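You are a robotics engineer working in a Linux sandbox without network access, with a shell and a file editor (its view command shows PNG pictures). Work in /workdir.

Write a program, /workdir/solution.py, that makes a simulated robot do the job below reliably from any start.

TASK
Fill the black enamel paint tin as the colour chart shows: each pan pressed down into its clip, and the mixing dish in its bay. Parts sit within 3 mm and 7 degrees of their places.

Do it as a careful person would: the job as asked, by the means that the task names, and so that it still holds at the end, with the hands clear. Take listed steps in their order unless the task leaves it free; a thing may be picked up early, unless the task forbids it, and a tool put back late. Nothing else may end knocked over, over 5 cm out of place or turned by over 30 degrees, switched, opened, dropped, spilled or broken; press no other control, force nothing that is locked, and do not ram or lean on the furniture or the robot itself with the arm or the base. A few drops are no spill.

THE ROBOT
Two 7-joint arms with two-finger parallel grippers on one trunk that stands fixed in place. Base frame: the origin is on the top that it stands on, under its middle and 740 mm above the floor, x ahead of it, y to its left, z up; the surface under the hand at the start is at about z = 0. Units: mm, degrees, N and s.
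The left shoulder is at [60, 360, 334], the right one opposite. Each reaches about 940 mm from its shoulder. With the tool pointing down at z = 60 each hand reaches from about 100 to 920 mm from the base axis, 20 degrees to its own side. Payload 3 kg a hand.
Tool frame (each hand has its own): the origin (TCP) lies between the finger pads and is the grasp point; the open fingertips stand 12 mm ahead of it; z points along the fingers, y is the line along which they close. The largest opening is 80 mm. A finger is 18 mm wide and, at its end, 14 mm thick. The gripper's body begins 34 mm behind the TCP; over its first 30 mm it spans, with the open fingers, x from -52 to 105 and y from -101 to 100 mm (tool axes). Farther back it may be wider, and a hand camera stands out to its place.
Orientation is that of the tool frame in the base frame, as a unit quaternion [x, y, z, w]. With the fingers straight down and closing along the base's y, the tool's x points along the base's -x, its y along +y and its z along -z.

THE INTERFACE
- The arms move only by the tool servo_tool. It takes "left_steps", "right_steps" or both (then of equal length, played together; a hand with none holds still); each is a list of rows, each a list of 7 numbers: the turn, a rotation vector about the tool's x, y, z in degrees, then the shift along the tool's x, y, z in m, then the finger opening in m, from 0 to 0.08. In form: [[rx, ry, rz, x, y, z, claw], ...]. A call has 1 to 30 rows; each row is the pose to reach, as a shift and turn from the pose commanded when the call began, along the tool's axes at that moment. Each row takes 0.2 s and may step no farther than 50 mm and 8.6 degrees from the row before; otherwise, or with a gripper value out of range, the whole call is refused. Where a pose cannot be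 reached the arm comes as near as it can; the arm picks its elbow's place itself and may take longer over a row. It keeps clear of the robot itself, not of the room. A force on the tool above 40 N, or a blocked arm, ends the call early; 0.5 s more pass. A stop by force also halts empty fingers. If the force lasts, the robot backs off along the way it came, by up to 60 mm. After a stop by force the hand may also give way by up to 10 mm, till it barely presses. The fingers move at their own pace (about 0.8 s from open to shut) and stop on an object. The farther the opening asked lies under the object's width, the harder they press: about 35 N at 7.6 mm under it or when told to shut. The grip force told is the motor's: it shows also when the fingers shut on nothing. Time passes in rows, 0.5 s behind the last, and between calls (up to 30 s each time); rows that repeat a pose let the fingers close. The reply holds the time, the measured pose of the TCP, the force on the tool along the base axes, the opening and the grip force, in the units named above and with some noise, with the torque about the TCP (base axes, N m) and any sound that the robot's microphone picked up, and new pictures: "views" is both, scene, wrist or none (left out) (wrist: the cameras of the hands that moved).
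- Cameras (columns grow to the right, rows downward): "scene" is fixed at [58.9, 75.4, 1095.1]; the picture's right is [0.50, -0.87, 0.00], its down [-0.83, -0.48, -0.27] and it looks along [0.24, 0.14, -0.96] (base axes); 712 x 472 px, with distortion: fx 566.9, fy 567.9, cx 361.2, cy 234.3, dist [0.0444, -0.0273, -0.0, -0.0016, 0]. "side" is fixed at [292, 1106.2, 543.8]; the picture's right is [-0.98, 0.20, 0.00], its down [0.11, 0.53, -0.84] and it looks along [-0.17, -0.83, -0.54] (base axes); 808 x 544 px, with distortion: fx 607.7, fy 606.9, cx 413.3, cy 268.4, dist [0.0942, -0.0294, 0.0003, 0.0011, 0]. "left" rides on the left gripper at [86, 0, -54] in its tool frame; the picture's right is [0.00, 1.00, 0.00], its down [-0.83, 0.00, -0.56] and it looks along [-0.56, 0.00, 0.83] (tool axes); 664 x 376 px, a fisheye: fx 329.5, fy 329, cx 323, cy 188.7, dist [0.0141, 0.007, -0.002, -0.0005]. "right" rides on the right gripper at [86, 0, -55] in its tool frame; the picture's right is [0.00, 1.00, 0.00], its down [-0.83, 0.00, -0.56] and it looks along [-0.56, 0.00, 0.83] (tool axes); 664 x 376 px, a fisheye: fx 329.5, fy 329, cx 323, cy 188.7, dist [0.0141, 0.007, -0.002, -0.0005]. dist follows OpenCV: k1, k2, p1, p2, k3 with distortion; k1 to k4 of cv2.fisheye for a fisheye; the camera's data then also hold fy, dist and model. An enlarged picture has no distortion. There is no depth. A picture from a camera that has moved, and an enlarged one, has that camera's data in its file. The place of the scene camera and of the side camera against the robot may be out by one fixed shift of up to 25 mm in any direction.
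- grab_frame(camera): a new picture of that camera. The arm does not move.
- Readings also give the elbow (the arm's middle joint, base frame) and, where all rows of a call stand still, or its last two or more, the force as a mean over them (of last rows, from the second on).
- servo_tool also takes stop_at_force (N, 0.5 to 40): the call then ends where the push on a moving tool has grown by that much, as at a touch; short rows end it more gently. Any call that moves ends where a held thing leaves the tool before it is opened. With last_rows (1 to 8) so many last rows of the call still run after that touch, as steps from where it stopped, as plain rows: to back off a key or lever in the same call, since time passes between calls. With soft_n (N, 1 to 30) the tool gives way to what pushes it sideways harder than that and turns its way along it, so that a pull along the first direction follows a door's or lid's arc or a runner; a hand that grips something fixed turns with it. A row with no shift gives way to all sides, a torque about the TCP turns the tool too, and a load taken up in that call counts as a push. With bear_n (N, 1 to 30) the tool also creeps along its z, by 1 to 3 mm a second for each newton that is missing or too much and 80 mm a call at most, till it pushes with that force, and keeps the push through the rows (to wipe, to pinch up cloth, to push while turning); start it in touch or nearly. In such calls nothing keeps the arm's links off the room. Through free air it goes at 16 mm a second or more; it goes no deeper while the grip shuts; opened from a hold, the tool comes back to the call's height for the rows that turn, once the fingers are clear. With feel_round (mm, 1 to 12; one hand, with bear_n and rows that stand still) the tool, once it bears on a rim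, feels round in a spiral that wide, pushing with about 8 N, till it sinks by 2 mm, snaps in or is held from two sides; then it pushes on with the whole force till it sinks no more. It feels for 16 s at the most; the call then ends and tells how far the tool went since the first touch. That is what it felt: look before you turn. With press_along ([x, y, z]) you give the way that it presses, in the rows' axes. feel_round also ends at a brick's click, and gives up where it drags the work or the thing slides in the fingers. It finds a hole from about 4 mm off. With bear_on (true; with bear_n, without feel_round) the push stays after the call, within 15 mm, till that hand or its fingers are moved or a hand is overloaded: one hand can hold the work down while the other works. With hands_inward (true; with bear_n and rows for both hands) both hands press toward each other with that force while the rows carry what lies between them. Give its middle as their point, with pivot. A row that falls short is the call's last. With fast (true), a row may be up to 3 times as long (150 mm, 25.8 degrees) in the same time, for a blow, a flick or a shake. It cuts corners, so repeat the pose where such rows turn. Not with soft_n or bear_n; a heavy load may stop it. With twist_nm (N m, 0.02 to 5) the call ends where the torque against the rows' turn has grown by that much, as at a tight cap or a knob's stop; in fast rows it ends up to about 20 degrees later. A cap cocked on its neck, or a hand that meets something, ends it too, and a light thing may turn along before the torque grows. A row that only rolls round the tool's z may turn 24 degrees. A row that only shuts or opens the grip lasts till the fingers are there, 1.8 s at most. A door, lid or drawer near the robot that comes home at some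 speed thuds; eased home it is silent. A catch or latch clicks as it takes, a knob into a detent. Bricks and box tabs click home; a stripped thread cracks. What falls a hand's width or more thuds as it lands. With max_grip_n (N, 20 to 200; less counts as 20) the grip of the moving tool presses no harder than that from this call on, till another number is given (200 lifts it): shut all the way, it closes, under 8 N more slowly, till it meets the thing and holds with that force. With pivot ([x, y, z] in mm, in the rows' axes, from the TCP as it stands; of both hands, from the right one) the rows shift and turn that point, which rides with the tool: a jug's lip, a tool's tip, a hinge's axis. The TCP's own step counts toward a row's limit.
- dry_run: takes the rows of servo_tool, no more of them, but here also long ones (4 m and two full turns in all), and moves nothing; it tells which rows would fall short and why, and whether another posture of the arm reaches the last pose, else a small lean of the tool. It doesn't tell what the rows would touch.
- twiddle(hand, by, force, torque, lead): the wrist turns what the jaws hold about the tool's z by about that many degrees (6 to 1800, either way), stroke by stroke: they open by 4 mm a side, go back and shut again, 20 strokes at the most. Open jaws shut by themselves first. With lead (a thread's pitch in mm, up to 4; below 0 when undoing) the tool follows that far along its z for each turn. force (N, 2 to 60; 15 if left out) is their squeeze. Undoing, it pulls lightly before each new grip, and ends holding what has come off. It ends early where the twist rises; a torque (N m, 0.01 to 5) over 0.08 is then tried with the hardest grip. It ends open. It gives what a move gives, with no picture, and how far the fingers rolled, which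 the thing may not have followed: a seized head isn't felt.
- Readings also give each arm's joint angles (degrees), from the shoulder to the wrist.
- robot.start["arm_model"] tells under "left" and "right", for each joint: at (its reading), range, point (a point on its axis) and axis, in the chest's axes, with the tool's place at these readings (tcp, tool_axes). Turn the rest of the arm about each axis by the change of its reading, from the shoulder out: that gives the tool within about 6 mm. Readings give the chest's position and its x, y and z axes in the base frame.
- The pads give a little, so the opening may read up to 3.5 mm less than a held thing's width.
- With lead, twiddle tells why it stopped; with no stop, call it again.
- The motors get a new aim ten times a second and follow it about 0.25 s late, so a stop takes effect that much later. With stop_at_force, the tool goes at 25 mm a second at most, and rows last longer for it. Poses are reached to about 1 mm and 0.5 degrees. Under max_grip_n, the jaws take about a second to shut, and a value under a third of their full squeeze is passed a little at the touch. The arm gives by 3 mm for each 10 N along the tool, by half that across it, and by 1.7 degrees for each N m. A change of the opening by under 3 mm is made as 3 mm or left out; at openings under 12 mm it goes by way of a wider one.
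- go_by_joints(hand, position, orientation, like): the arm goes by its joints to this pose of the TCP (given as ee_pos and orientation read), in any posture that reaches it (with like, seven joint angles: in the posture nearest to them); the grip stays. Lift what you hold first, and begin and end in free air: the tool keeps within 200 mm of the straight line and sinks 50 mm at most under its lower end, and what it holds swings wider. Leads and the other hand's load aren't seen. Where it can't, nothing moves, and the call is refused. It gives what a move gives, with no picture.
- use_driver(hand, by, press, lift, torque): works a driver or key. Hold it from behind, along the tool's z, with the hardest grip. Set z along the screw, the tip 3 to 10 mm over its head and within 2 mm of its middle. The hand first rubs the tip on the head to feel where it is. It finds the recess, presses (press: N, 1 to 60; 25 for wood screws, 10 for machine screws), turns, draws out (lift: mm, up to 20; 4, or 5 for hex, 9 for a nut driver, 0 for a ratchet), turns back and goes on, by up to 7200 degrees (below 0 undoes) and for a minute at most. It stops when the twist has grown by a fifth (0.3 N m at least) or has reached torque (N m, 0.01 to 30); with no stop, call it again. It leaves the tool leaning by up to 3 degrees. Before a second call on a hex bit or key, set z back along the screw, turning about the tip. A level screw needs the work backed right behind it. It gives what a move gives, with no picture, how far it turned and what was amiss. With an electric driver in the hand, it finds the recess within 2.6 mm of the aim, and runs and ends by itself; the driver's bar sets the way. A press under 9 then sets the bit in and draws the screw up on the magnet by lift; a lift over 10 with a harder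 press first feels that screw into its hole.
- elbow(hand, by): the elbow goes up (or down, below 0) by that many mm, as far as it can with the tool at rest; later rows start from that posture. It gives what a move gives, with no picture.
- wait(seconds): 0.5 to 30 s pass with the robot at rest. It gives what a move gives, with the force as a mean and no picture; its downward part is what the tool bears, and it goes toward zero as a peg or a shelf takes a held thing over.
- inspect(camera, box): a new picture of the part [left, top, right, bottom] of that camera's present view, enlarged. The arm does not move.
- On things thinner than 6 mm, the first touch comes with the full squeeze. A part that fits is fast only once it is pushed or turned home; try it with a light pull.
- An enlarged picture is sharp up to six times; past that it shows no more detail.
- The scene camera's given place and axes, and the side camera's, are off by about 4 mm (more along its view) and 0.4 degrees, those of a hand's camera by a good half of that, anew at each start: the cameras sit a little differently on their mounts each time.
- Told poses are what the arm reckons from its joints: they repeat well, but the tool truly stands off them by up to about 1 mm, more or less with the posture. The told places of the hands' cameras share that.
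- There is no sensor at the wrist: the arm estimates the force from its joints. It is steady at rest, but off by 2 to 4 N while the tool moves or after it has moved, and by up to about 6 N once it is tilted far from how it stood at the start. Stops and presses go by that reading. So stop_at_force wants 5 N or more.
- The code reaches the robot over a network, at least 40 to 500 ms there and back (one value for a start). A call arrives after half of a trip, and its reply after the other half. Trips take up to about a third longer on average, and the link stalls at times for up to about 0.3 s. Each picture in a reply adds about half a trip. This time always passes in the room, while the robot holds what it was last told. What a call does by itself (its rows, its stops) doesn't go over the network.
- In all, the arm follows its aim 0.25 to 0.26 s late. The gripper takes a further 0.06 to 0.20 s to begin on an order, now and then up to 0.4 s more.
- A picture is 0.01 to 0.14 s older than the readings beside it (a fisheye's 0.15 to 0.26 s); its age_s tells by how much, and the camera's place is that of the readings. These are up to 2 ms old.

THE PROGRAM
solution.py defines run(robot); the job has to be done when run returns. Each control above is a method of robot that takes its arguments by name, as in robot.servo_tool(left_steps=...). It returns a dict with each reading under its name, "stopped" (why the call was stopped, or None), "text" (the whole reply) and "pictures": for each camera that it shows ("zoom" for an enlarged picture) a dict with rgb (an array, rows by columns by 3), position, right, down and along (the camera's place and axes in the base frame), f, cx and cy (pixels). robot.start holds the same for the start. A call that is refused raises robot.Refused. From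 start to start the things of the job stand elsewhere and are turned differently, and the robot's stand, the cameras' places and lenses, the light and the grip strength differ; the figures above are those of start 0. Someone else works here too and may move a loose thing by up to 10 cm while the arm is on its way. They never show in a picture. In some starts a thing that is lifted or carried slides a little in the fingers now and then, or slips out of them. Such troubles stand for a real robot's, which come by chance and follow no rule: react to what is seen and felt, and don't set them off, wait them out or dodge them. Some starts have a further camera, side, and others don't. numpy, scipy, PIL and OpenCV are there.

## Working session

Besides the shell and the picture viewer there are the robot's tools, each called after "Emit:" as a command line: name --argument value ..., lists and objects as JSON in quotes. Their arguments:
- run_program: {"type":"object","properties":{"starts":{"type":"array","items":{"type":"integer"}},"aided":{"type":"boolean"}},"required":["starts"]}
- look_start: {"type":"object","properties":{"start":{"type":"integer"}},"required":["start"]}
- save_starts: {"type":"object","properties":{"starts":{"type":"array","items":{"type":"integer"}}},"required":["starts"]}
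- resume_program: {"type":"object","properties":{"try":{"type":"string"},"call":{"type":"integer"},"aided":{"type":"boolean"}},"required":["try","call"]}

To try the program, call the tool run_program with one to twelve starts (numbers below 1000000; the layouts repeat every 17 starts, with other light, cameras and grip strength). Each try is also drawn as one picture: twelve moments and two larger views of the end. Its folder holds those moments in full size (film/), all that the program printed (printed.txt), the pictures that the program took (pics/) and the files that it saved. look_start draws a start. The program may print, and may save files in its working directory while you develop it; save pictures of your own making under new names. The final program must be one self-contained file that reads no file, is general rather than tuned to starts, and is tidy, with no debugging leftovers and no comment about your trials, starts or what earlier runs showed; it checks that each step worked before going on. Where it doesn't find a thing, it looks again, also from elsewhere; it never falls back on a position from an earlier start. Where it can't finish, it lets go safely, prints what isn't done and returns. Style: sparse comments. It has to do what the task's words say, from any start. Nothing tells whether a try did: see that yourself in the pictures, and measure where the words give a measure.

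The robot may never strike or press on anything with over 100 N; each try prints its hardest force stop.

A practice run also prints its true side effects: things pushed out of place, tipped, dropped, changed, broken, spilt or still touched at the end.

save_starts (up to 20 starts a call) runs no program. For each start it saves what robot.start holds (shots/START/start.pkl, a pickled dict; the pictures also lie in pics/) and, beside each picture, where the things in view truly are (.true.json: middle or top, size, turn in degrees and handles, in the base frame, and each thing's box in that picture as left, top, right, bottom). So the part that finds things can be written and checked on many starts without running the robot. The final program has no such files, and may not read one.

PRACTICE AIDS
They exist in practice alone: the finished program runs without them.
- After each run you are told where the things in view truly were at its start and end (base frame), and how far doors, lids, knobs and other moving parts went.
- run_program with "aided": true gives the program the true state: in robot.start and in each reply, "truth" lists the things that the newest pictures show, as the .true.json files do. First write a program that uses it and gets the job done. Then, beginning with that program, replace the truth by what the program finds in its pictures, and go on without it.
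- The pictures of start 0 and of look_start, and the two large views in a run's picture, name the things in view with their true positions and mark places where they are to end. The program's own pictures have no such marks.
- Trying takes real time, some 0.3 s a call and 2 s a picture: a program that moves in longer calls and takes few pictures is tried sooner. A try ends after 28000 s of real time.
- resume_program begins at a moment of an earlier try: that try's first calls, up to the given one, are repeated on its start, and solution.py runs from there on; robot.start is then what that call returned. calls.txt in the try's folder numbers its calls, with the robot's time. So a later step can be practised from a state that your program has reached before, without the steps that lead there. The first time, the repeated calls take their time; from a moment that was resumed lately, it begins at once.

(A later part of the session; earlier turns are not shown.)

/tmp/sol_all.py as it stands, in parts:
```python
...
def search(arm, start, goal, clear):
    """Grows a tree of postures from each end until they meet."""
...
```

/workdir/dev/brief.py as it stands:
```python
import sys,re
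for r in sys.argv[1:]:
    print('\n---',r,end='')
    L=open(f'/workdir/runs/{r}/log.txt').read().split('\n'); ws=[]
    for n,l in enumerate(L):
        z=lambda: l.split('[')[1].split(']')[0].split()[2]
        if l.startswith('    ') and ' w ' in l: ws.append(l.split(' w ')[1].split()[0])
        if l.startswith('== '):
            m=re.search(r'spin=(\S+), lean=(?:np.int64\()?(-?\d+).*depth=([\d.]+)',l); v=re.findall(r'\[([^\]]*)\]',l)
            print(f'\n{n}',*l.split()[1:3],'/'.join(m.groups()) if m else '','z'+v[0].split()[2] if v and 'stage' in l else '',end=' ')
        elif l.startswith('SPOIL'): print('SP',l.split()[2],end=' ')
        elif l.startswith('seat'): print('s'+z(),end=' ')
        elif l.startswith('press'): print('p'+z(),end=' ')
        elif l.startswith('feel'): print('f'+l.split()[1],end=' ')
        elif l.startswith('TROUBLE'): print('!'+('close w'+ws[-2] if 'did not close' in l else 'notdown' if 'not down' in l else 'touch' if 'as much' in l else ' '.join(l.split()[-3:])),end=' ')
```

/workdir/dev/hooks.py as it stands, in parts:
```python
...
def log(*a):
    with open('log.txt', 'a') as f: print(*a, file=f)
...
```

```bash
cd /workdir && cat src/40_things.py; cat dev/hooks.py
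```

```text
# ---------------------------------------------------------------- the things of the job

PAN_SIZE, DISH_SIZE = np.array([19.0, 30.0, 12.0]), np.array([40.0, 100.0, 16.0])
PLATE, TRAY = 8.0, 6.0
# Even white paint is darker than this share of the bare pan's brightness.
BARE = 0.95

# The tin's x runs toward the dish, its y toward the hinge. Places 0 to 7 are the hinge row, 16 is the bay.
PITCH, ROW, BAY = 22.4, 25.05, 16
PLACES = np.array([[-29.57 + PITCH * (k - 3.5), v, PLATE] for v in (ROW, -ROW) for k in range(8)] + [[98.1, 0, 6.3]])
DIVIDERS = np.array([[-29.57 + PITCH * (k - 4), v, 12.1] for v in (ROW, -ROW) for k in range(9)])
GUIDES = [([98.1 + u, v, 11.9], (2.75, 14)) for u in (-22.3, 22.3) for v in (-40, 40)]
RAILS = [([98.1, v, 11.9], (48, 2.75)) for v in (-52.1, 52.1)]
TIN = Shape(outline([0, 0, 20.8], (260, 120.7), 1, trim=9) + outline([-29.57, 0, PLATE], (187.3, 98.9), trim=2)
            + [edge for place in DIVIDERS for edge in outline(place, (1.3, 21), sides='x')]
            + [edge for place in PLACES[:BAY] for edge in outline(place + 6 * UP, (9, 34.2), sides='y')]
            + [edge for place, size in GUIDES for edge in outline(place, size, 1, sides='x')]
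            + [edge for place, size in RAILS for edge in outline(place, size, 1, sides='y')], 22)

PAN_OUTLINE = Shape(outline([0, 0, 12], (18.1, 29.1), trim=1.5), 30)
PAN = Shape(outline([0, 0, 12], (18.8, 29.7), 1, trim=1) + outline([0, 0, 12], (17, 27.9), -1, trim=1), 10, PAN_SIZE)
DISH = Shape(outline([0, 0, 16], (39, 97.8), 1, trim=3)
             + [edge for v in (-31.4, 0, 31.4) for edge in outline([0, v, 16], (31.8, 27.8), trim=6)], 20, DISH_SIZE)
# A pan that lies paint down, and one on its side or on its end with the paint toward its x.
TUMBLED = FLIPPED, TIPPED, UPENDED = block(PAN_SIZE), block(PAN_SIZE[::-1]), block(PAN_SIZE[[2, 0, 1]])

# The chart is a leaning A3 card; its x runs along its foot, its y up its face.
CHART_LEAN = turn('z', -90) @ turn('x', 59.5)
SWATCHES = np.array([[-175.3 + 41 * k, v, 0] for v in (195.5, 97) for k in range(8)])
CHART = Shape([edge for place in SWATCHES for edge in outline(place, (35.5, 69.5), -1, trim=3)]
              + outline([0, 148.5, 0], (420, 297), 1, trim=10), 70)
CHART_ENDS = Shape(outline([0, 148.5, 0], (420, 297), 1, sides='x', trim=10)
                   + outline([0, 136.5, 0], (400, 209), -1, sides='x', trim=14)
                   + outline([0, 136.5, 0], (396, 209), 1, sides='x', trim=14), 50)
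CHART_ROW = Shape([edge for a in SWATCHES[:8, 0] for edge in outline([0, -a, 0], (16, 35.5), sides='y')])


def patch(view, pose, centre, size, pitch=1.0):
    """The colours seen on a rectangle of a thing."""
    points = sheet(pose(centre), size, pitch, pose.R)
    return view.sample(points)[view.sees(points)].astype(float)


def find_chart(view):
    """The chart's pose, the colours of its sixteen places relative to its paper, and how well it fits."""
    def fitted(pose, shifts):
        for shift in shifts:
            pose, met = CHART.settle([view], pose, shift, shift / 6, shift / 2, finest=1)
        return met.sum() / len(CHART.sign), pose

    def ends(pose):
        return CHART_ENDS.settle([view], pose, 3, 0.5, finest=1)[1].sum() / len(CHART_ENDS.sign)

    row = CHART_LEAN @ [0, SWATCHES[0, 1], 0]
    middle = view.origin * [0, 1, 0] + [600, 0, row[2] + 5]
    found = [fitted(Pose(pose(5 * UP - row * [1, 0, 0]), pose.R @ CHART_LEAN), (20, 6))
             for _, pose in CHART_ROW.search([view], middle, 900, 2.5, range(-45, 46, 2), 0.25, 2.5)[:8]]
    score, pose = max(found, key=lambda fit: fit[0], default=(0, None))
    if score < 0.35:
        return None
    # The swatches repeat, so the card's ends must tell which column is which.
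    columns = [fitted(Pose(pose([41 * k, 0, 0]), pose.R), (8,)) for k in range(-3, 4)]
    score, pose = max(columns, key=lambda fit: ends(fit[1]))
    if score < 0.42 or ends(pose) < 0.3 or not view.sees(pose(SWATCHES)).all():
        return None
    paper = [np.percentile(patch(view, pose, [a, 153, 0], (41, 20), 2), 80, axis=0) for a in SWATCHES[:, 0]]
    paint = [np.median(patch(view, pose, place, (18, 40), 2), 0) for place in SWATCHES]
    return pose, np.array(paint) / paper, score


def find_tin(views, covers=()):
    """The tin's pose and how well it fits, from whole pictures."""
    best = (0, None)
    for view in views:
        below = view.origin * [1, 1, 0] + 14 * UP
        for _, pose in TIN.search([view], below, 620, 2.5, range(0, 360, 3), 0.2, 2.0)[:2]:
            for spin in (0, 180):
                fitted, met = TIN.settle([view], Pose(pose.centre, pose.R @ turn('z', spin)), 8, 3, 3, covers, 1)
                best = max(best, (met.sum() / len(TIN.sign), fitted), key=lambda found: found[0])
    return best


@dataclass(eq=False)
class Part:
    """A pan or the dish. A stray lies on the tin, askew or tumbled."""
    shape: Shape
    pose: Pose
    colour: np.ndarray = None
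    blur: float = 0.0
    stray: bool = False

    @property
    def size(self):
        return self.shape.size

    def span(self, spin):
        """The width between the fingers; along its length the dish is held by its two cross walls."""
        if spin % 90:
            return norm(self.size[:2])
        return self.size[0] if spin % 180 else 35 if self.shape is DISH else self.size[1]


def blur_at(view, pose):
    sight = view.origin - pose.centre
    return norm(sight) ** 3 / sight[2] ** 2


def rings_of(view, pose):
    """The colours along a pan's sides, relative to its rim: inside the rim, on it, outside it and well away."""
    sides = PAN_OUTLINE.middle[:, None] + np.linspace(-0.5, 0.5, 16)[:, None] * PAN_OUTLINE.span[:, None]
    rings = [pose(sides + PAN_OUTLINE.across[:, None] * offset) for offset in (-2.5, -1.2, -0.7, -0.3, 0, 0.3, 2.5, 9)]
    inner, *rim, outer, ground = np.array([np.median(view.sample(ring), 1) for ring in rings], float)
    white = np.sort(np.max(rim, 0), 0)[1:].mean(0) + 1
    return np.array([inner, np.max(rim, 0), outer, ground]) / white, white


def paint_of(view, pose):
    """A pan's colour relative to its white rim."""
    return np.median(patch(view, pose, 12 * UP, (13, 24)), 0) / rings_of(view, pose)[1]


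def read_pan(view, pose):
    """The pan at its true height, if one lies there."""
    inside = patch(view, pose, 12 * UP, (13, 24))
    if len(inside) < 250 or view.sees(pose(PAN.middle)).mean() < 0.85:
        return None
    (inner, rim, outer, ground), white = rings_of(view, pose)
    paint, ground = paint_of(view, pose), np.median(ground.mean(1))
    even = (inside / white).std(0).mean() < 0.06 and np.abs(inner - paint).mean(1).max() < 0.08
    coloured = (rim.min(1) - inner.min(1)).min() > 0.2
    pale = (rim.min(1) - outer.min(1)).min() > 0.24 and ground < 0.8 and paint.min() > 0.6
    if not even or not (coloured or pale):
        return None
    pose = Pose(view.slide(pose(12 * UP), 12 + TRAY * (ground < 0.4)) - 12 * UP, pose.R)
    return Part(PAN, pose, paint, blur_at(view, pose)) if paint.min() < BARE else Part(FLIPPED, pose, stray=True)


def find_pans(view, centre, size):
    peaks = PAN_OUTLINE.search([view], centre * [1, 1, 0] + 15 * UP, size, 0.9, range(0, 180, 6), 0.42)[:40]
    poses = [PAN.settle([view], pose.moved(3 * UP), 2.5, 6, finest=0.4)[0] for _, pose in peaks]
    return [pan for pose in poses if (pan := read_pan(view, pose))]


def find_dish(view, centre, size):
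    """The dish, if the picture shows all of it."""
    best, found = 0.67, []
    for _, pose in DISH.search([view], centre * [1, 1, 0] + 20 * UP, size, 1.5, range(0, 180, 3), 0.35, 1.5)[:4]:
        pose, met = DISH.settle([view], Pose(pose.centre + 4 * UP, pose.R), 3, 3, 5, finest=0.4)
        body, ground = (np.concatenate([patch(view, pose, [side * u, 0, 16], (1, 90)) for side in (-1, 1)])
                        for u in (18, 29))
        score = np.sort(met)[:-6].mean() if len(met) == len(DISH.sign) else 0
        if score > best and np.median(body) > 0.7 * view.level:
            on_tray = len(ground) > 0 and np.median(ground) < 0.4 * np.median(body)
            pose.centre = view.slide(pose(16 * UP), 16 + TRAY * on_tray) - 16 * UP
            best, found = score, [Part(DISH, pose, blur=blur_at(view, pose))]
    return found


def find_blocks(views, shapes, centre, size, may_lie):
    """Shapes at any height and tilt in pictures from several sides, as (score, shape, pose)."""
    peaks = [(score, shape, pose.moved(level * UP)) for shape, level in product(shapes, range(0, 22, 4))
             for score, pose in shape.search(views, centre * [1, 1, 0] + (level + shape.size[2]) * UP, size, 1.0,
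                                             range(0, 180, 4), 0.38)]
    tried, found = [], []
    for score, shape, pose in sorted(peaks, key=lambda peak: -peak[0]):
        if len(tried) > 15 or not may_lie(shape, pose) or any(
                shape is other and norm((pose.centre - centre)[:2]) < 5 for other, centre in tried):
            continue
        tried.append((shape, pose.centre))
        for shift, tilt, finest in ((3, 18, 1.3), (1.5, 7, 0.3)):
            pose, met = shape.fit(views, pose, shift * np.eye(3), np.r_[pose.R.T[:2], [UP / 3]] * tilt, finest=finest)
        tops = [patch(view, pose, shape.size[2] * UP, shape.size[:2] - 4).sum(1) + 30 for view in views]
        uneven = [np.abs(np.log(top / np.median(top))).clip(max=0.15).mean() for top in tops if len(top) > 100]
        if len(met) > 20 and uneven and (shape is DISH or np.mean(uneven) < 0.075) and may_lie(shape, pose):
            found.append((score + np.sort(met)[:int(0.6 * len(met))].mean(), shape, pose))
    return found


def paint_side(views, size, pose):
    """1 if the paint of a pan on its side or end seems to face its x, else -1."""
    walls = {1: [0.4], -1: [0.4]}
    for view, side in product(views, walls):
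        wall = Pose(pose(size / 2 * [side, 0, 1]), pose.R @ turn('y', 90 * side))
        if wall.local(view.origin)[2] > 0.15 * norm(view.origin - wall.centre):
            face = patch(view, wall, 0 * UP, (size[2] - 10, size[1] - 8))
            top = patch(view, pose, size[2] * UP, size[:2] - (4, 6))
            if len(face) and len(top):
                walls[side] += [(np.median(face, 0) / np.median(top, 0)).min()] * 3
    return min(walls, key=lambda side: np.mean(walls[side]))


def colour_gaps(paints, swatches):
    """How unlike each paint is to each swatch of the chart; brightness counts less than hue."""
    gap = np.array(paints)[:, None] - (0.075 + 0.75 * swatches)
    return norm(gap - 0.55 * gap.mean(2, keepdims=True))


def skin(view, pose, size):
    """The slopes of brightness over a block's top and its wall toward +x, as a unit vector."""
    run = np.arange(0.5 - size[2], size[0] - 0.3, 0.2)
    path = np.c_[size[0] / 2 - run.clip(0), 0 * run, size[2] + run.clip(max=0)]
    points = pose(path[:, None] + np.arange(-size[1] / 2, size[1] / 2, 0.2)[:, None] * [0, 1, 0])
    light = cv2.GaussianBlur(np.log(view.sample(points).sum(2) + 30.0), (0, 0), 1.5)
    slopes = np.tanh(np.array(np.gradient(light)) / 0.02).ravel()
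    return slopes / (norm(slopes) + 1e-9)


def pads(opening):
    """The borders of the black finger pads in the tool's frame."""
    edges = [((9, 9.12, 2.5), (0, 0, 11), (0, 1, 0)), ((0, 7.32, -5.3), (14, 0, 0), (0, 1, 0)),
             ((6.5, 4.5, 12.57), (0, 6, 0), (0, 0, 1)), ((-9, 4.5, -4.12), (0, 6, 0), (0, 0, -1))]
    return Shape([(np.add(middle, [0, opening / 2, 0]) * side, np.array(span), across * side, -1, 0)
                  for middle, span, across in edges for side in np.array([[1, 1, 1], [1, -1, 1]])], 6)


import pickle, time, traceback
np.set_printoptions(suppress=True, linewidth=200)
_count = [0]
def log(*a):
    with open('log.txt', 'a') as f: print(*a, file=f)
def keep(hand, view, picture):
    _count[0] += 1
    pic = dict(picture); ok, pic['rgb'] = cv2.imencode('.png', np.ascontiguousarray(pic['rgb'][..., ::-1]))
    held = hand.held and (hand.held.centre, hand.held.R)
    pickle.dump(dict(pic=pic, hand=hand.name, place=hand.tool.centre, axes=hand.tool.R, width=hand.width, joints=dict(hand.room.joints),
                     origin=view.origin, vaxes=view.axes, hidden=np.packbits(view.hidden), held=held), open(f'k{_count[0]:03d}.pkl', 'wb'))
    log('picture', _count[0], hand.name, 'zoom' if view.fisheye is None else 'whole')
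```

```bash
cd /workdir && ls runs | grep 037 | tr '\n' ' '; python3 dev/brief.py $(ls runs | grep 037 | head -6) | cut -c1-220
```

```text
037_start1 037_start10 037_start13 037_start15 037_start4 037_start5 037_start7 037_start8 
--- 037_start1
70 direct 9 180/-20/5.2  SP -3.2 s4.46 s4.06 s3.76 p1.96 p2.06 p1.96 !notdown 
136 stage None 90/10/5.2 z9.2 !close w5.6 
167 stage None 270/-10/5.2 z6.3 !part was lost 
247 direct 11 0/45/5.2  SP 3.4 s5.21 !not go in 
319 direct 10 180/45/5.2  !for the fingers 
336 direct 11 180/0/5.2  s-0.1 p0.2 f0.1 f0.2 
373 direct 13 180/30/5.2  SP -2.2 s4.33 s3.43 s0.63 p1.93 p1.83 p1.93 !notdown 
432 stage None 270/0/3.0 z10. !close w12.4 
462 stage None 90/0/5.2 z7.1 !touch 
491 stage None 270/0/5.2 z17. !close w4.7 
523 stage None 90/20/5.2 z6.3 !part was lost 
644 stage None 270/10/3.0 z6.3 !close w6.2 
675 stage None 270/0/5.2 z7.6 !close w5.3 
709 slide 8   
729 direct 8 180/40/5.2  SP 3.0 s4.17 s1.27 s0.37 p0.77 p-0.33 
770 stage 10 270/40/5.2 z6. 
795 direct 10 180/45/5.2  SP 2.9 s4.01 s3.41 s1.11 p1.21 p1.21 f-0.69 f3.41 !notdown 
865 stage None 270/0/5.2 z10.4 !close w5.3 
895 stage None 180/0/5.2 z10. 
930 stage None 270/20/3.0 z10. !the measured one 
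973 stage None 0/0/5.2 z10.1 
1013 roll right 180/-5/9  
1042 direct 9 0/0/5.2  s-0.2 p0.2 f4.7 !notdown 
1094 stage None 180/40/5.2 z10. 
1118 direct 9 180/40/5.2  s0.67 p-0.03 
1147 direct 13 180/30/5.2  s0.33 p0.13 
1176 direct 10 0/-10/5.2  s0.27 p0.12 
1210 stage 12 90/0/5.2 z0. 
1230 direct 12 180/0/5.2  SP -2.7 s3.7 s2.6 s-0.5 p0.2 f0.4 f0.2 
--- 037_start10
70 direct 1 0/10/5.2  SP -3.3 s4.97 p1.62 p1.82 p1.82 !notdown 
125 stage None 270/10/3.0 z10. !close w10.8 
157 stage None 90/-10/5.2 z7.4 !close w4.4 
190 stage None 270/30/5.2 z6.3 !part was lost 
234 direct 2 180/45/5.2  SP -2.7 s9.21 !in the place 
287 direct 4 0/45/5.2  SP -2.6 s3.21 s2.91 s-0.09 p1.71 p1.51 p1.71 !notdown 
348 stage None 90/0/3.0 z10. 
375 direct 4 0/0/5.2  s1.7 s-0.1 p0. 
409 direct 5 180/10/5.2  SP -2.4 s4.62 p3.42 p1.92 p1.72 !notdown 
467 stage None 90/0/3.0 z6.3 !close w4.6 
503 stage None 90/20/3.0 z6.3 !close w6.2 
537 direct 2 180/40/5.2  s-0.28 p0.07 
568 stage 0 270/10/5.2 z0. 
587 direct 0 180/30/5.2  SP 3.2 s3.83 s1.63 s-0.37 p1.93 p1.83 p1.83 !notdown 
643 stage None 0/0/5.2 z10. 
670 direct 0 0/0/5.2  s2. s1.5 s-0.6 p0.1 
706 stage 3 270/30/5.2 z0. 
729 direct 3 180/-20/5.2  SP -2.4 s0.16 p0.06 
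820 stage None 90/10/3.0 z8.2 !close w5.2 
898 stage None 270/10/3.0 z6.3 !close w4.0 
925 stage None 90/0/3.0 z6.3 !close w4.0 
--- 037_start13
70 direct 2 0/45/5.2  SP 3.2 s4.61 p1.21 p1.21 f-0.49 f3.51 !notdown 
133 stage None 90/0/3.0 z10.5 !close w12.2 
164 stage None 270/0/3.0 z9.5 !part was lost 
205 stage None 90/-10/3.0 z6.9 !close w3.8 
233 stage None 270/0/5.2 z6.7 !touch 
258 stage None 90/20/5.2 z6.6 !part was lost 
305 stage None 270/0/5.2 z6.5 !touch 
331 stage None 270/40/5.2 z6.6 !part was lost 
654 direct 3 180/45/5.2  SP 2.2 s4.01 s1.21 s-0.19 p1.81 p2.21 p2.71 !notdown 
719 stage None 270/10/5.2 z6.3 !touch 
744 stage None 90/0/5.2 z6.3 !touch 
768 direct 4 0/45/5.2  SP -2.6 s3.51 s2.21 s-0.49 p0.01 
805 direct 5 180/-20/5.2  SP -2.9 s4.46 s4.46 s4.16 p3.56 p2.56 p2.16 !notdown 
864 stage None 270/20/3.0 z7.4 !close w6.2 
893 stage None 90/0/3.0 z6.3 !close w5.4 
920 stage None 180/20/5.2 z10. 
949 direct 6 180/20/5.2  !for the fingers 
963 direct 7 0/10/5.2  !where it was 
1023 stage None 270/40/3.0 z12.4 !touch 
1052 direct 7 0/-20/5.2  SP 3.2 s3.96 s2.96 s-1.84 p-0.04 
1088 direct 5 0/0/5.2  s0.15 p0.2 f0.1 f0.1 
1127 direct 6 180/40/5.2  SP 2.9 s6.67 s-0.18 p-0.23 
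1205 stage None 270/20/5.2 z11.9 !touch 
1234 stage None 180/20/5.2 z11.6 
1262 direct 3 0/0/5.2  s2.1 s0.3 p0. 
1331 stage None 0/0/5.2 z9.1 
1356 direct 2 0/10/5.2  !where it was 
1370 direct 2 0/10/5.2  !for the fingers 
1383 direct 2 0/30/5.2  s-0.57 p0.03 
--- 037_start15
70 direct 11 0/-10/5.2  SP 3.4 s5.07 p2.32 p2.32 p2.32 !notdown 
127 stage None 270/0/3.0 z10. 
152 direct 11 0/0/5.2  s2.9 s-0.1 p0.3 f0.4 f0.2 
191 direct 12 0/20/5.2  SP -2.6 s4.26 s4.26 s4.16 p1.16 p1.66 f0.16 f0.06 
235 direct 15 0/30/5.2  SP -3.2 s4.53 s4.43 s4.43 p2.03 p1.33 p0.53 f2.63 !notdown 
296 stage None 90/0/5.2 z11.8 
318 direct 15 0/0/5.2  !where it was 
330 direct 13 0/45/5.2  SP 3.4 s4.11 s1.31 s0.51 p1.51 p1.31 p1.31 !notdown 
390 stage None 0/0/5.2 z10. 
414 direct 13 0/0/5.2  s3.1 s0.3 p0.4 f0.2 f0.4 
453 direct 14 180/-20/5.2  SP -3.1 s4.26 s3.96 s3.96 p1.66 p1.96 p1.96 !notdown 
512 stage None 90/0/5.2 z9.5 !close w3.9 
543 stage None 0/0/5.2 z10.1 
565 direct 14 180/0/5.2  s2.9 s0.1 p0.2 f0.2 f0.2 
604 direct 10 0/30/5.2  SP 3.3 s4.33 s3.53 s0.43 p0.03 
642 direct 15 180/20/5.2  !to the part 
659 direct 15 0/20/5.2  s-0.04 p0.06 
--- 037_start4
70 direct 2 180/-10/5.2  SP -2.7 s-0.28 p-0.08 
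102 direct 5 0/20/5.2  SP -2.2 s4.56 s3.66 s0.16 p1.26 p1.26 f3.06 !notdown 
161 stage None 90/0/3.0 z9.5 
185 direct 5 0/10/5.2  s2.72 s0.02 p0.32 f0.12 f0.12 
224 direct 7 0/30/5.2  SP -2.7 s4.63 p1.83 p1.83 p1.83 !notdown 
275 stage None 270/0/5.2 z6.8 !close w6.4 
307 stage None 90/0/3.0 z10.4 !close w13.2 
337 direct 6 180/45/5.2  SP 2.7 s3.81 s3.41 s0.81 p1.11 p0.91 f-0.99 f3.31 !notdown 
406 stage None 0/0/5.2 z11.1 
431 direct 6 180/0/5.2  s0.15 p0. 
460 direct 3 180/20/5.2  SP 3.3 s4.26 s4.26 s3.96 p1.06 p1.16 f-0.84 f3.56 !notdown 
529 stage None 180/0/5.2 z11.2 
554 direct 3 0/0/5.2  s0.3 p0. 
583 stage 4 90/-20/5.2 z-0. 
606 direct 4 180/-20/5.2  SP 3.4 s4.56 s4.26 s3.86 p1.86 p1.86 p2.06 !notdown 
663 stage None 0/10/5.2 z6.4 
687 direct 4 0/10/5.2  s1.62 s-0.48 p0.02 
745 stage None 180/0/5.2 z6.6 
769 direct 7 0/0/5.2  s0.3 p0. 
--- 037_start5
70 direct 8 0/45/5.2  SP -2.9 s4.11 s1.21 s0.81 p2.01 p2.01 p2.11 !notdown 
135 stage None 0/-10/5.2 z7.2 
160 direct 8 180/10/5.2  s0.12 p0.02 
190 direct 9 180/-20/5.2  SP -3.0 s3.16 s0.06 p0.06 
225 direct 11 0/-20/5.2  SP 2.2 s-0.24 p-0.04 
257 direct 12 0/30/5.2  SP 2.5 s4.33 s4.23 s0.03 p0.23 f0.03 f0.03 
303 direct 10 180/-20/5.2  SP 2.3 s2.96 s0.16 p-0.04 
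341 direct 13 0/-20/5.2  !for the fingers 
```

```bash
cd /workdir && cat dev/ins5.py; python3 dev/ins5.py 2>&1 | tail -30
```

```text
import glob,re,numpy as np,sys,collections
np.set_printoptions(suppress=True,linewidth=200)
vec=lambda t: np.array(t.split('[')[1].split(']')[0].split(),float)
R=collections.defaultdict(list)
for f in [f for p in sys.argv[1:] for f in sorted(glob.glob(f'/workdir/runs/{p}_*/log.txt'))]:
    cur=None
    for l in open(f):
        if l.startswith('== '):
            cur=None
            if l.startswith('== direct') and int(l.split()[2])<16 and re.search(r'spin=(0|180),',l):
                cur=dict(f=f.split('/')[-2],i=int(l.split()[2]),seat=[],press=[],tr=0); R[int(re.search(r'lean=(-?\d+)',l)[1])].append(cur)
        elif cur and l.startswith('seat'): cur['seat'].append((int(l.split()[1]),vec(l)[2]))
        elif cur and l.startswith('press'): cur['press'].append(vec(l)[2])
        elif cur and l.startswith('TROUBLE'): cur['tr']=1
for lean,cs in sorted(R.items()):
    cs=[c for c in cs if c['seat']]
    if not cs: continue
    first=np.array([c['seat'][0][1] for c in cs]); fin=np.array([min(c['press']) for c in cs if c['press']])
    print(lean,len(cs),'first',np.histogram(first,[-9,.8,2,3,3.5,4,4.6,5.5,99])[0],'nudged',sum(sum(s[0]==8 for s in c['seat'])>1 for c in cs),'trouble',sum(c['tr'] for c in cs),'felt',np.percentile(fin,[0,5,50,95,100]).round(2))
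print([(l,c['f'],c['i'],[float(s[1]) for s in c['seat']],[float(p) for p in c['press']]) for l,cs in R.items() for c in cs if c['press'] and min(c['press'])>0.8])
[]
```

```bash
cd /workdir && python3 dev/ins5.py 025 028 030 032 | cut -c1-900; python3 dev/brief.py 037_start7 037_start8 | cut -c1-200; tail -25 runs/037_start5/log.txt | cut -c1-170; cat runs/037_start5/printed.txt
```

```text
-20 58 first [38  8  8  0  2  2  0  0] nudged 1 trouble 0 felt [-0.64 -0.46  0.01  0.75  0.85]
-10 23 first [18  1  1  3  0  0  0  0] nudged 0 trouble 0 felt [-0.18 -0.18  0.02  0.51  0.62]
0 197 first [133  17  27  15   3   1   1   0] nudged 1 trouble 1 felt [-1.   -0.4   0.1   0.52  1.  ]
10 262 first [201  13  34  11   2   1   0   0] nudged 0 trouble 0 felt [-0.98 -0.28  0.02  0.42  0.62]
20 29 first [24  0  4  0  0  0  0  1] nudged 0 trouble 1 felt [-0.74 -0.56  0.06  0.36  0.46]
30 62 first [52  4  4  1  0  0  0  1] nudged 0 trouble 1 felt [-0.57 -0.47 -0.07  0.23  0.33]
40 74 first [56  3 12  2  1  0  0  0] nudged 0 trouble 2 felt [-0.53 -0.33 -0.03  0.37  5.77]
45 51 first [41  1  7  1  0  0  0  1] nudged 0 trouble 1 felt [-0.69 -0.39  0.01  0.21  0.31]
50 7 first [7 0 0 0 0 0 0 0] nudged 0 trouble 0 felt [-0.34 -0.34 -0.14  0.03  0.06]
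[(0, '028_start114', 15, [0.5, 0.5], [1.0, 1.0]), (-20, '028_start114', 2, [3.86, 0.46], [1.25, 0.85]), (40, '030_start148', 3, [2.67, -0.03], [6.27, 4.37]), (40, '032_start164', 8, [0.07], [5.77])]

--- 037_start7
70 direct 10 0/-20/5.2  SP 2.3 s4.46 s3.76 s3.56 p2.06 p2.36 p2.36 !notdown 
127 stage None 270/10/3.0 z10. !close w12.2 
156 stage None 90/-10/3.0 z10. !close w13.0 
187 direct 11 0/-20/5.2  SP -2.8 s3.41 s-0.29 p1.36 p1.26 f3.86 !notdown 
247 stage None 90/0/5.2 z7.4 !touch 
277 stage None 90/10/5.2 z12.2 !close w12.8 
306 stage None 270/10/3.0 z10. !touch 
332 stage None 270/-10/5.2 z12.5 !touch 
361 stage None 90/0/3.0 z10.1 !close w12.2 
392 direct 13 180/10/5.2  SP 3.3 s4.62 p1.42 p1.82 p1.82 !notdown 
446 stage None 90/10/5.2 z10.5 
473 direct 14 0/20/5.2  SP 2.8 s4.36 s4.06 s3.76 p1.86 p1.86 p2.16 !notdown 
529 stage None 90/0/5.2 z6.3 !close w6.1 
562 stage None 90/10/3.0 z10.2 !close w12.1 
593 stage None 90/0/5.2 z9.3 !close w5.6 
626 direct 13 0/0/5.2  s-0.3 p-0.1 
655 direct 15 180/30/5.2  SP 2.3 s5.03 p1.43 p1.23 f0.53 f3.73 !notdown 
715 stage None 90/10/5.2 z12.2 !touch 
747 stage None 270/0/5.2 z11.1 !touch 
777 stage None 0/10/5.2 z11. 
805 direct 11 0/30/5.2  s-0.07 p0.13 
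834 stage 12 90/0/5.2 z0. 
855 direct 12 180/10/5.2  SP -3.1 s3.92 s3.72 s3.22 p2.42 p2.42 p2.62 !notdown 
912 stage None 0/10/5.2 z12.1 
939 direct 12 180/0/5.2  s3. s0. p-0.1 
1401 stage None 0/10/3.0 z11.6 !close w22.0 
--- 037_start8
70 direct 2 180/10/5.2  !the measured one 
116 roll left 180/-5/9  
140 direct 2 0/10/5.2  SP -3.0 s4.72 p2.62 p2.62 p2.62 !notdown 
203 stage None 90/0/3.0 z10. 
230 direct 2 180/10/5.2  s1.42 s-0.48 p-0.08 
265 direct 4 0/20/5.2  SP 3.2 s4.86 p1.56 p2.06 p2.06 !notdown 
322 stage None 90/0/5.2 z6.3 !close w3.7 
349 direct 5 0/20/5.2  SP -2.3 s4.36 s4.26 s3.46 p1.76 p1.76 p1.76 !notdown 
410 stage None 270/20/3.0 z10. !touch 
437 stage None 90/0/3.0 z9.5 !touch 
466 stage None 270/0/5.2 z6.7 !close w4.0 
495 stage None 270/20/5.2 z10.2 !touch 
520 stage None 90/0/3.0 z10. !close w11.7 
549 stage None 270/20/5.2 z11. !close w11.7 
575 direct 7 0/-20/5.2  SP 2.7 s4.66 p2.16 p3.06 p2.66 !notdown 
635 stage None 180/20/5.2 z10.8 
662 direct 6 180/30/5.2  !where it was 
675 direct 6 0/10/5.2  SP 2.7 s4.22 s3.72 s2.62 p1.12 p0.92 f0.42 f0.12 
718 slide 3   
735 direct 3 0/40/5.2  SP 3.3 s4.97 p1.37 p0.97 p0.97 f-1.73 f3.17 !notdown 
800 stage None 270/0/3.0 z6.5 !close w5.5 
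831 stage None 90/0/3.0 z6.3 !close w5.9 
860 stage None 180/0/5.2 z10.2 
883 direct 7 180/10/5.2  s-0.08 p0.02 
969 stage None 0/0/5.2 z10.3 !the measured one 
1035 stage None 0/0/5.2 z14.4 
1089 stage None 90/-10/5.2 z0. 
1132 roll right 180/-25/6.5  
1178 stage None 0/-10/5.2 z0.6 
1232 roll right 180/-5/9  
1259 direct 3 0/-10/5.2  s-0.08 p0.02 
1305 stage None 180/20/5.2 z10.1 
1332 direct 5 180/0/5.2  s0.1 p0.2 f-0.1 f0.2 
    409.8 l [276.7 204.8  69.2] w 15.6 q 143 42 -77 165 56 42 103 F [0.7, 2.5, -0.5]  
== direct 13 right Grasp(spin=0, lean=-20, shift=-3, depth=5.2, margin=4.0) 28 [184.3 313.1   0. ]
    411.4 r [ 367.7 -360.2  641.2] w 33.8 q 1 -35 0 105 0 109 -44 F [-1.0, -0.4, -1.7]  
    413.7 l [274.1  56.8 131.9] w 15.6 q 92 14 -47 139 36 70 57 F [1.3, 2.3, -1.2]  
    415.9 l [420.6 143.7 450.9] w 15.6 q 46 -11 -23 113 18 101 9 F [0.8, 2.2, -1.1]  
    417.9 l [366.5 360.1 642.4] w 15.6 q 0 -35 0 105 0 110 -44 F [1.4, 1.3, -0.5]  
    420.8 r [537.3  -8.  352.6] w 33.8 q 20 12 21 98 -14 78 -62 F [-0.7, -0.9, -1.2]  
    422.9 r [197.3 310.2  62. ] w 33.8 q 34 61 48 91 -29 47 -80 F [0.1, -0.3, 0.1]  
picture 72 right zoom
sight [184.3 313.1   0. ] [174.6  307.41  -0.94] 167.7 20 0.73
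TROUBLE there is no room for the fingers 
    428.3 r [274.1 309.1 225.2] w 33.8 q 60 40 8 76 17 74 61 F [0.7, -0.6, -0.1]  
picture 73 right whole
picture 74 right zoom
find tin 0.57 [304.8 157.2   0.7]
   old 229 0.58 new 229 0.58
sight [176.1 307.2   0. ] [176.5  307.83   0.  ] 171.7 20 0.02
    447.2 r [349.6 170.3 225.8] w 33.8 q 50 23 6 101 18 69 47 F [-0.9, -0.8, -1.1]  
picture 75 right whole
picture 76 right zoom
find tin 0.56 [306.5 154.4   1.8]
   old 296 0.57 new 296 0.57
check [0.06 0.03 0.06 0.03 0.02] True
    451.4 r [487.  -91.1 474.3] w 33.8 q 31 -5 -3 103 8 90 1 F [-0.6, -1.2, -1.0]  
    453.9 r [ 368.1 -359.8  640.9] w 33.8 q 0 -34 0 105 0 109 -44 F [0.6, -0.7, -1.1]  
A step failed (the part is not down in its place); looking again.
A step failed (there is no room for the fingers); looking again.
chosen [8, 9, 10, 11, 12, 13] doubt set() missing ['pan 6 of the lower row']
```

```bash
cd /workdir && cat > dev/ins6.py <<'EOF'
import glob,re,numpy as np,sys
np.set_printoptions(suppress=True,linewidth=200,precision=1)
vec=lambda t: np.array(t.split('[')[1].split(']')[0].split(),float)
C=[]
for f in [f for p in sys.argv[2:] for f in sorted(glob.glob(f'/workdir/runs/{p}_*/log.txt'))]:
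    cur=None; yaw=0
    for l in open(f):
        if l.startswith('== '):
            cur=None
            if l.startswith('== direct') and int(l.split()[2])<16 and re.search(r'spin=(0|180),',l):
                cur=dict(f=f.split('/')[-2],i=int(l.split()[2]),ev=[],first=None,lean=re.search(r'lean=(?:np.int64\()?(-?\d+)',l)[1]); C.append(cur)
        elif cur and l.startswith('tin '): yaw=np.radians(float(l.split(']')[1].split()[0])); cur['ev'].append('T'+'/'.join(l.split()[-2:]))
        elif cur and l.startswith('held'): cur['ev'].append('H'+'/'.join(l.split()[1:]))
        elif cur and l.startswith(('seat','press')):
            v=vec(l); u=np.array([v[0]*np.cos(yaw)+v[1]*np.sin(yaw),-v[0]*np.sin(yaw)+v[1]*np.cos(yaw),v[2]])
            cur['ev'].append(l[0]+','.join(f'{x:.1f}' for x in u))
            if cur['first'] is None: cur['first']=v[2]
for c in C:
    if c['first'] and c['first']>float(sys.argv[1]): print(c['f'],c['i'],'L'+c['lean'],*c['ev'])
EOF
python3 dev/ins6.py 3.3 025 028 030 032 | cut -c1-230
```

```text
025_start65 5 L0 H3.0/0.66/0.03/SLID T65/0.54 s-0.0,-0.1,3.7 s0.4,-0.6,2.1 p-0.1,0.2,0.0
025_start65 11 L20 H0.0/0.74/0.74 T25/0.68 s-0.1,0.1,17.0
025_start79 1 L10 H0.0/0.67/0.67 T42/0.49 s0.2,-0.9,4.1 s0.1,-0.7,-0.4 p0.8,-0.2,0.2
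025_start79 10 L0 H0.0/0.64/0.64 T32/0.51 s0.2,0.5,3.7 s1.1,0.1,-0.1 p-0.3,0.6,0.0
028_start108 14 L0 H0.0/0.82/0.82 T38/0.52 s0.5,0.4,3.4 s-0.0,0.5,0.4 p-0.1,0.0,0.4
028_start109 8 L10 H0.0/0.72/0.72 T29/0.56 s0.3,0.3,3.3 s0.4,0.5,0.0 p0.5,0.0,-0.1
028_start109 12 L0 H0.0/0.68/0.68 T25/0.5 s0.5,-0.0,5.1 H0.0/0.67/0.67 T31/0.47 s-0.0,-0.2,0.5 s-0.0,-0.2,0.3 p0.6,-0.1,-0.2
028_start110 5 L10 H0.0/0.75/0.75 T38/0.48 s-0.0,-0.5,3.4 s-0.5,-0.8,0.4 p0.4,0.2,-0.2
028_start110 10 L-20 H0.0/0.81/0.81 T36/0.61 s0.3,-0.1,4.6 s-2.2,-0.1,-0.0 p-0.1,0.4,0.1
028_start112 2 L30 H1.25/0.22/0.16 T40/0.64 s-0.5,0.6,7.1 H1.25/0.21/0.17
028_start112 5 L10 H2.25/0.5/-0.12/SLID T42/0.61 s-0.2,-0.1,3.7 s0.3,-0.2,0.7 p-0.3,0.3,0.0
028_start114 2 L-20 H0.0/0.68/0.68 T70/0.52 s0.5,-0.1,3.9 s0.9,-0.2,0.5 p-0.3,-0.2,1.2 p0.5,-0.3,0.8
028_start114 14 L-20 H0.0/0.58/0.58 T47/0.65 s0.5,-0.2,3.8 s1.3,-0.1,0.8 p1.6,0.2,0.8 p2.4,-0.3,0.8
028_start116 15 L45 H1.25/0.27/0.22 T22/0.73 s0.2,-0.3,6.1 H1.25/0.26/0.21
030_start136 12 L40 H0.0/0.75/0.75 T28/0.7 s-0.7,0.1,3.6 s0.5,0.1,-0.1 p0.3,0.5,-0.2
030_start143 3 L0 H0.0/0.54/0.54 T38/0.49 s0.1,0.2,4.4 s-0.8,-0.4,3.2 p-0.1,0.3,0.1
030_start147 2 L10 H0.0/0.66/0.66 T48/0.53 s0.3,-0.4,3.3 s0.2,-0.4,-0.2 p-0.5,0.1,0.1
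030_start147 6 L0 H0.0/0.6/0.6 T48/0.49 s-0.1,-0.2,3.5 s0.1,-0.3,0.3 p-0.0,-0.2,-0.1
032_start137 1 L-20 H0.0/0.79/0.79 T44/0.5 s-0.4,0.0,4.6 s-0.3,0.3,3.9 s0.0,-0.1,3.4 H0.0/0.52/0.52 T45/0.5 s0.5,0.4,2.6 s1.8,0.3,-0.0 p-0.3,-0.4,-0.5
032_start165 7 L10 H0.0/0.7/0.7 T48/0.55 s0.4,-0.0,3.6 s0.0,-0.1,0.7 p0.2,0.0,0.4
```

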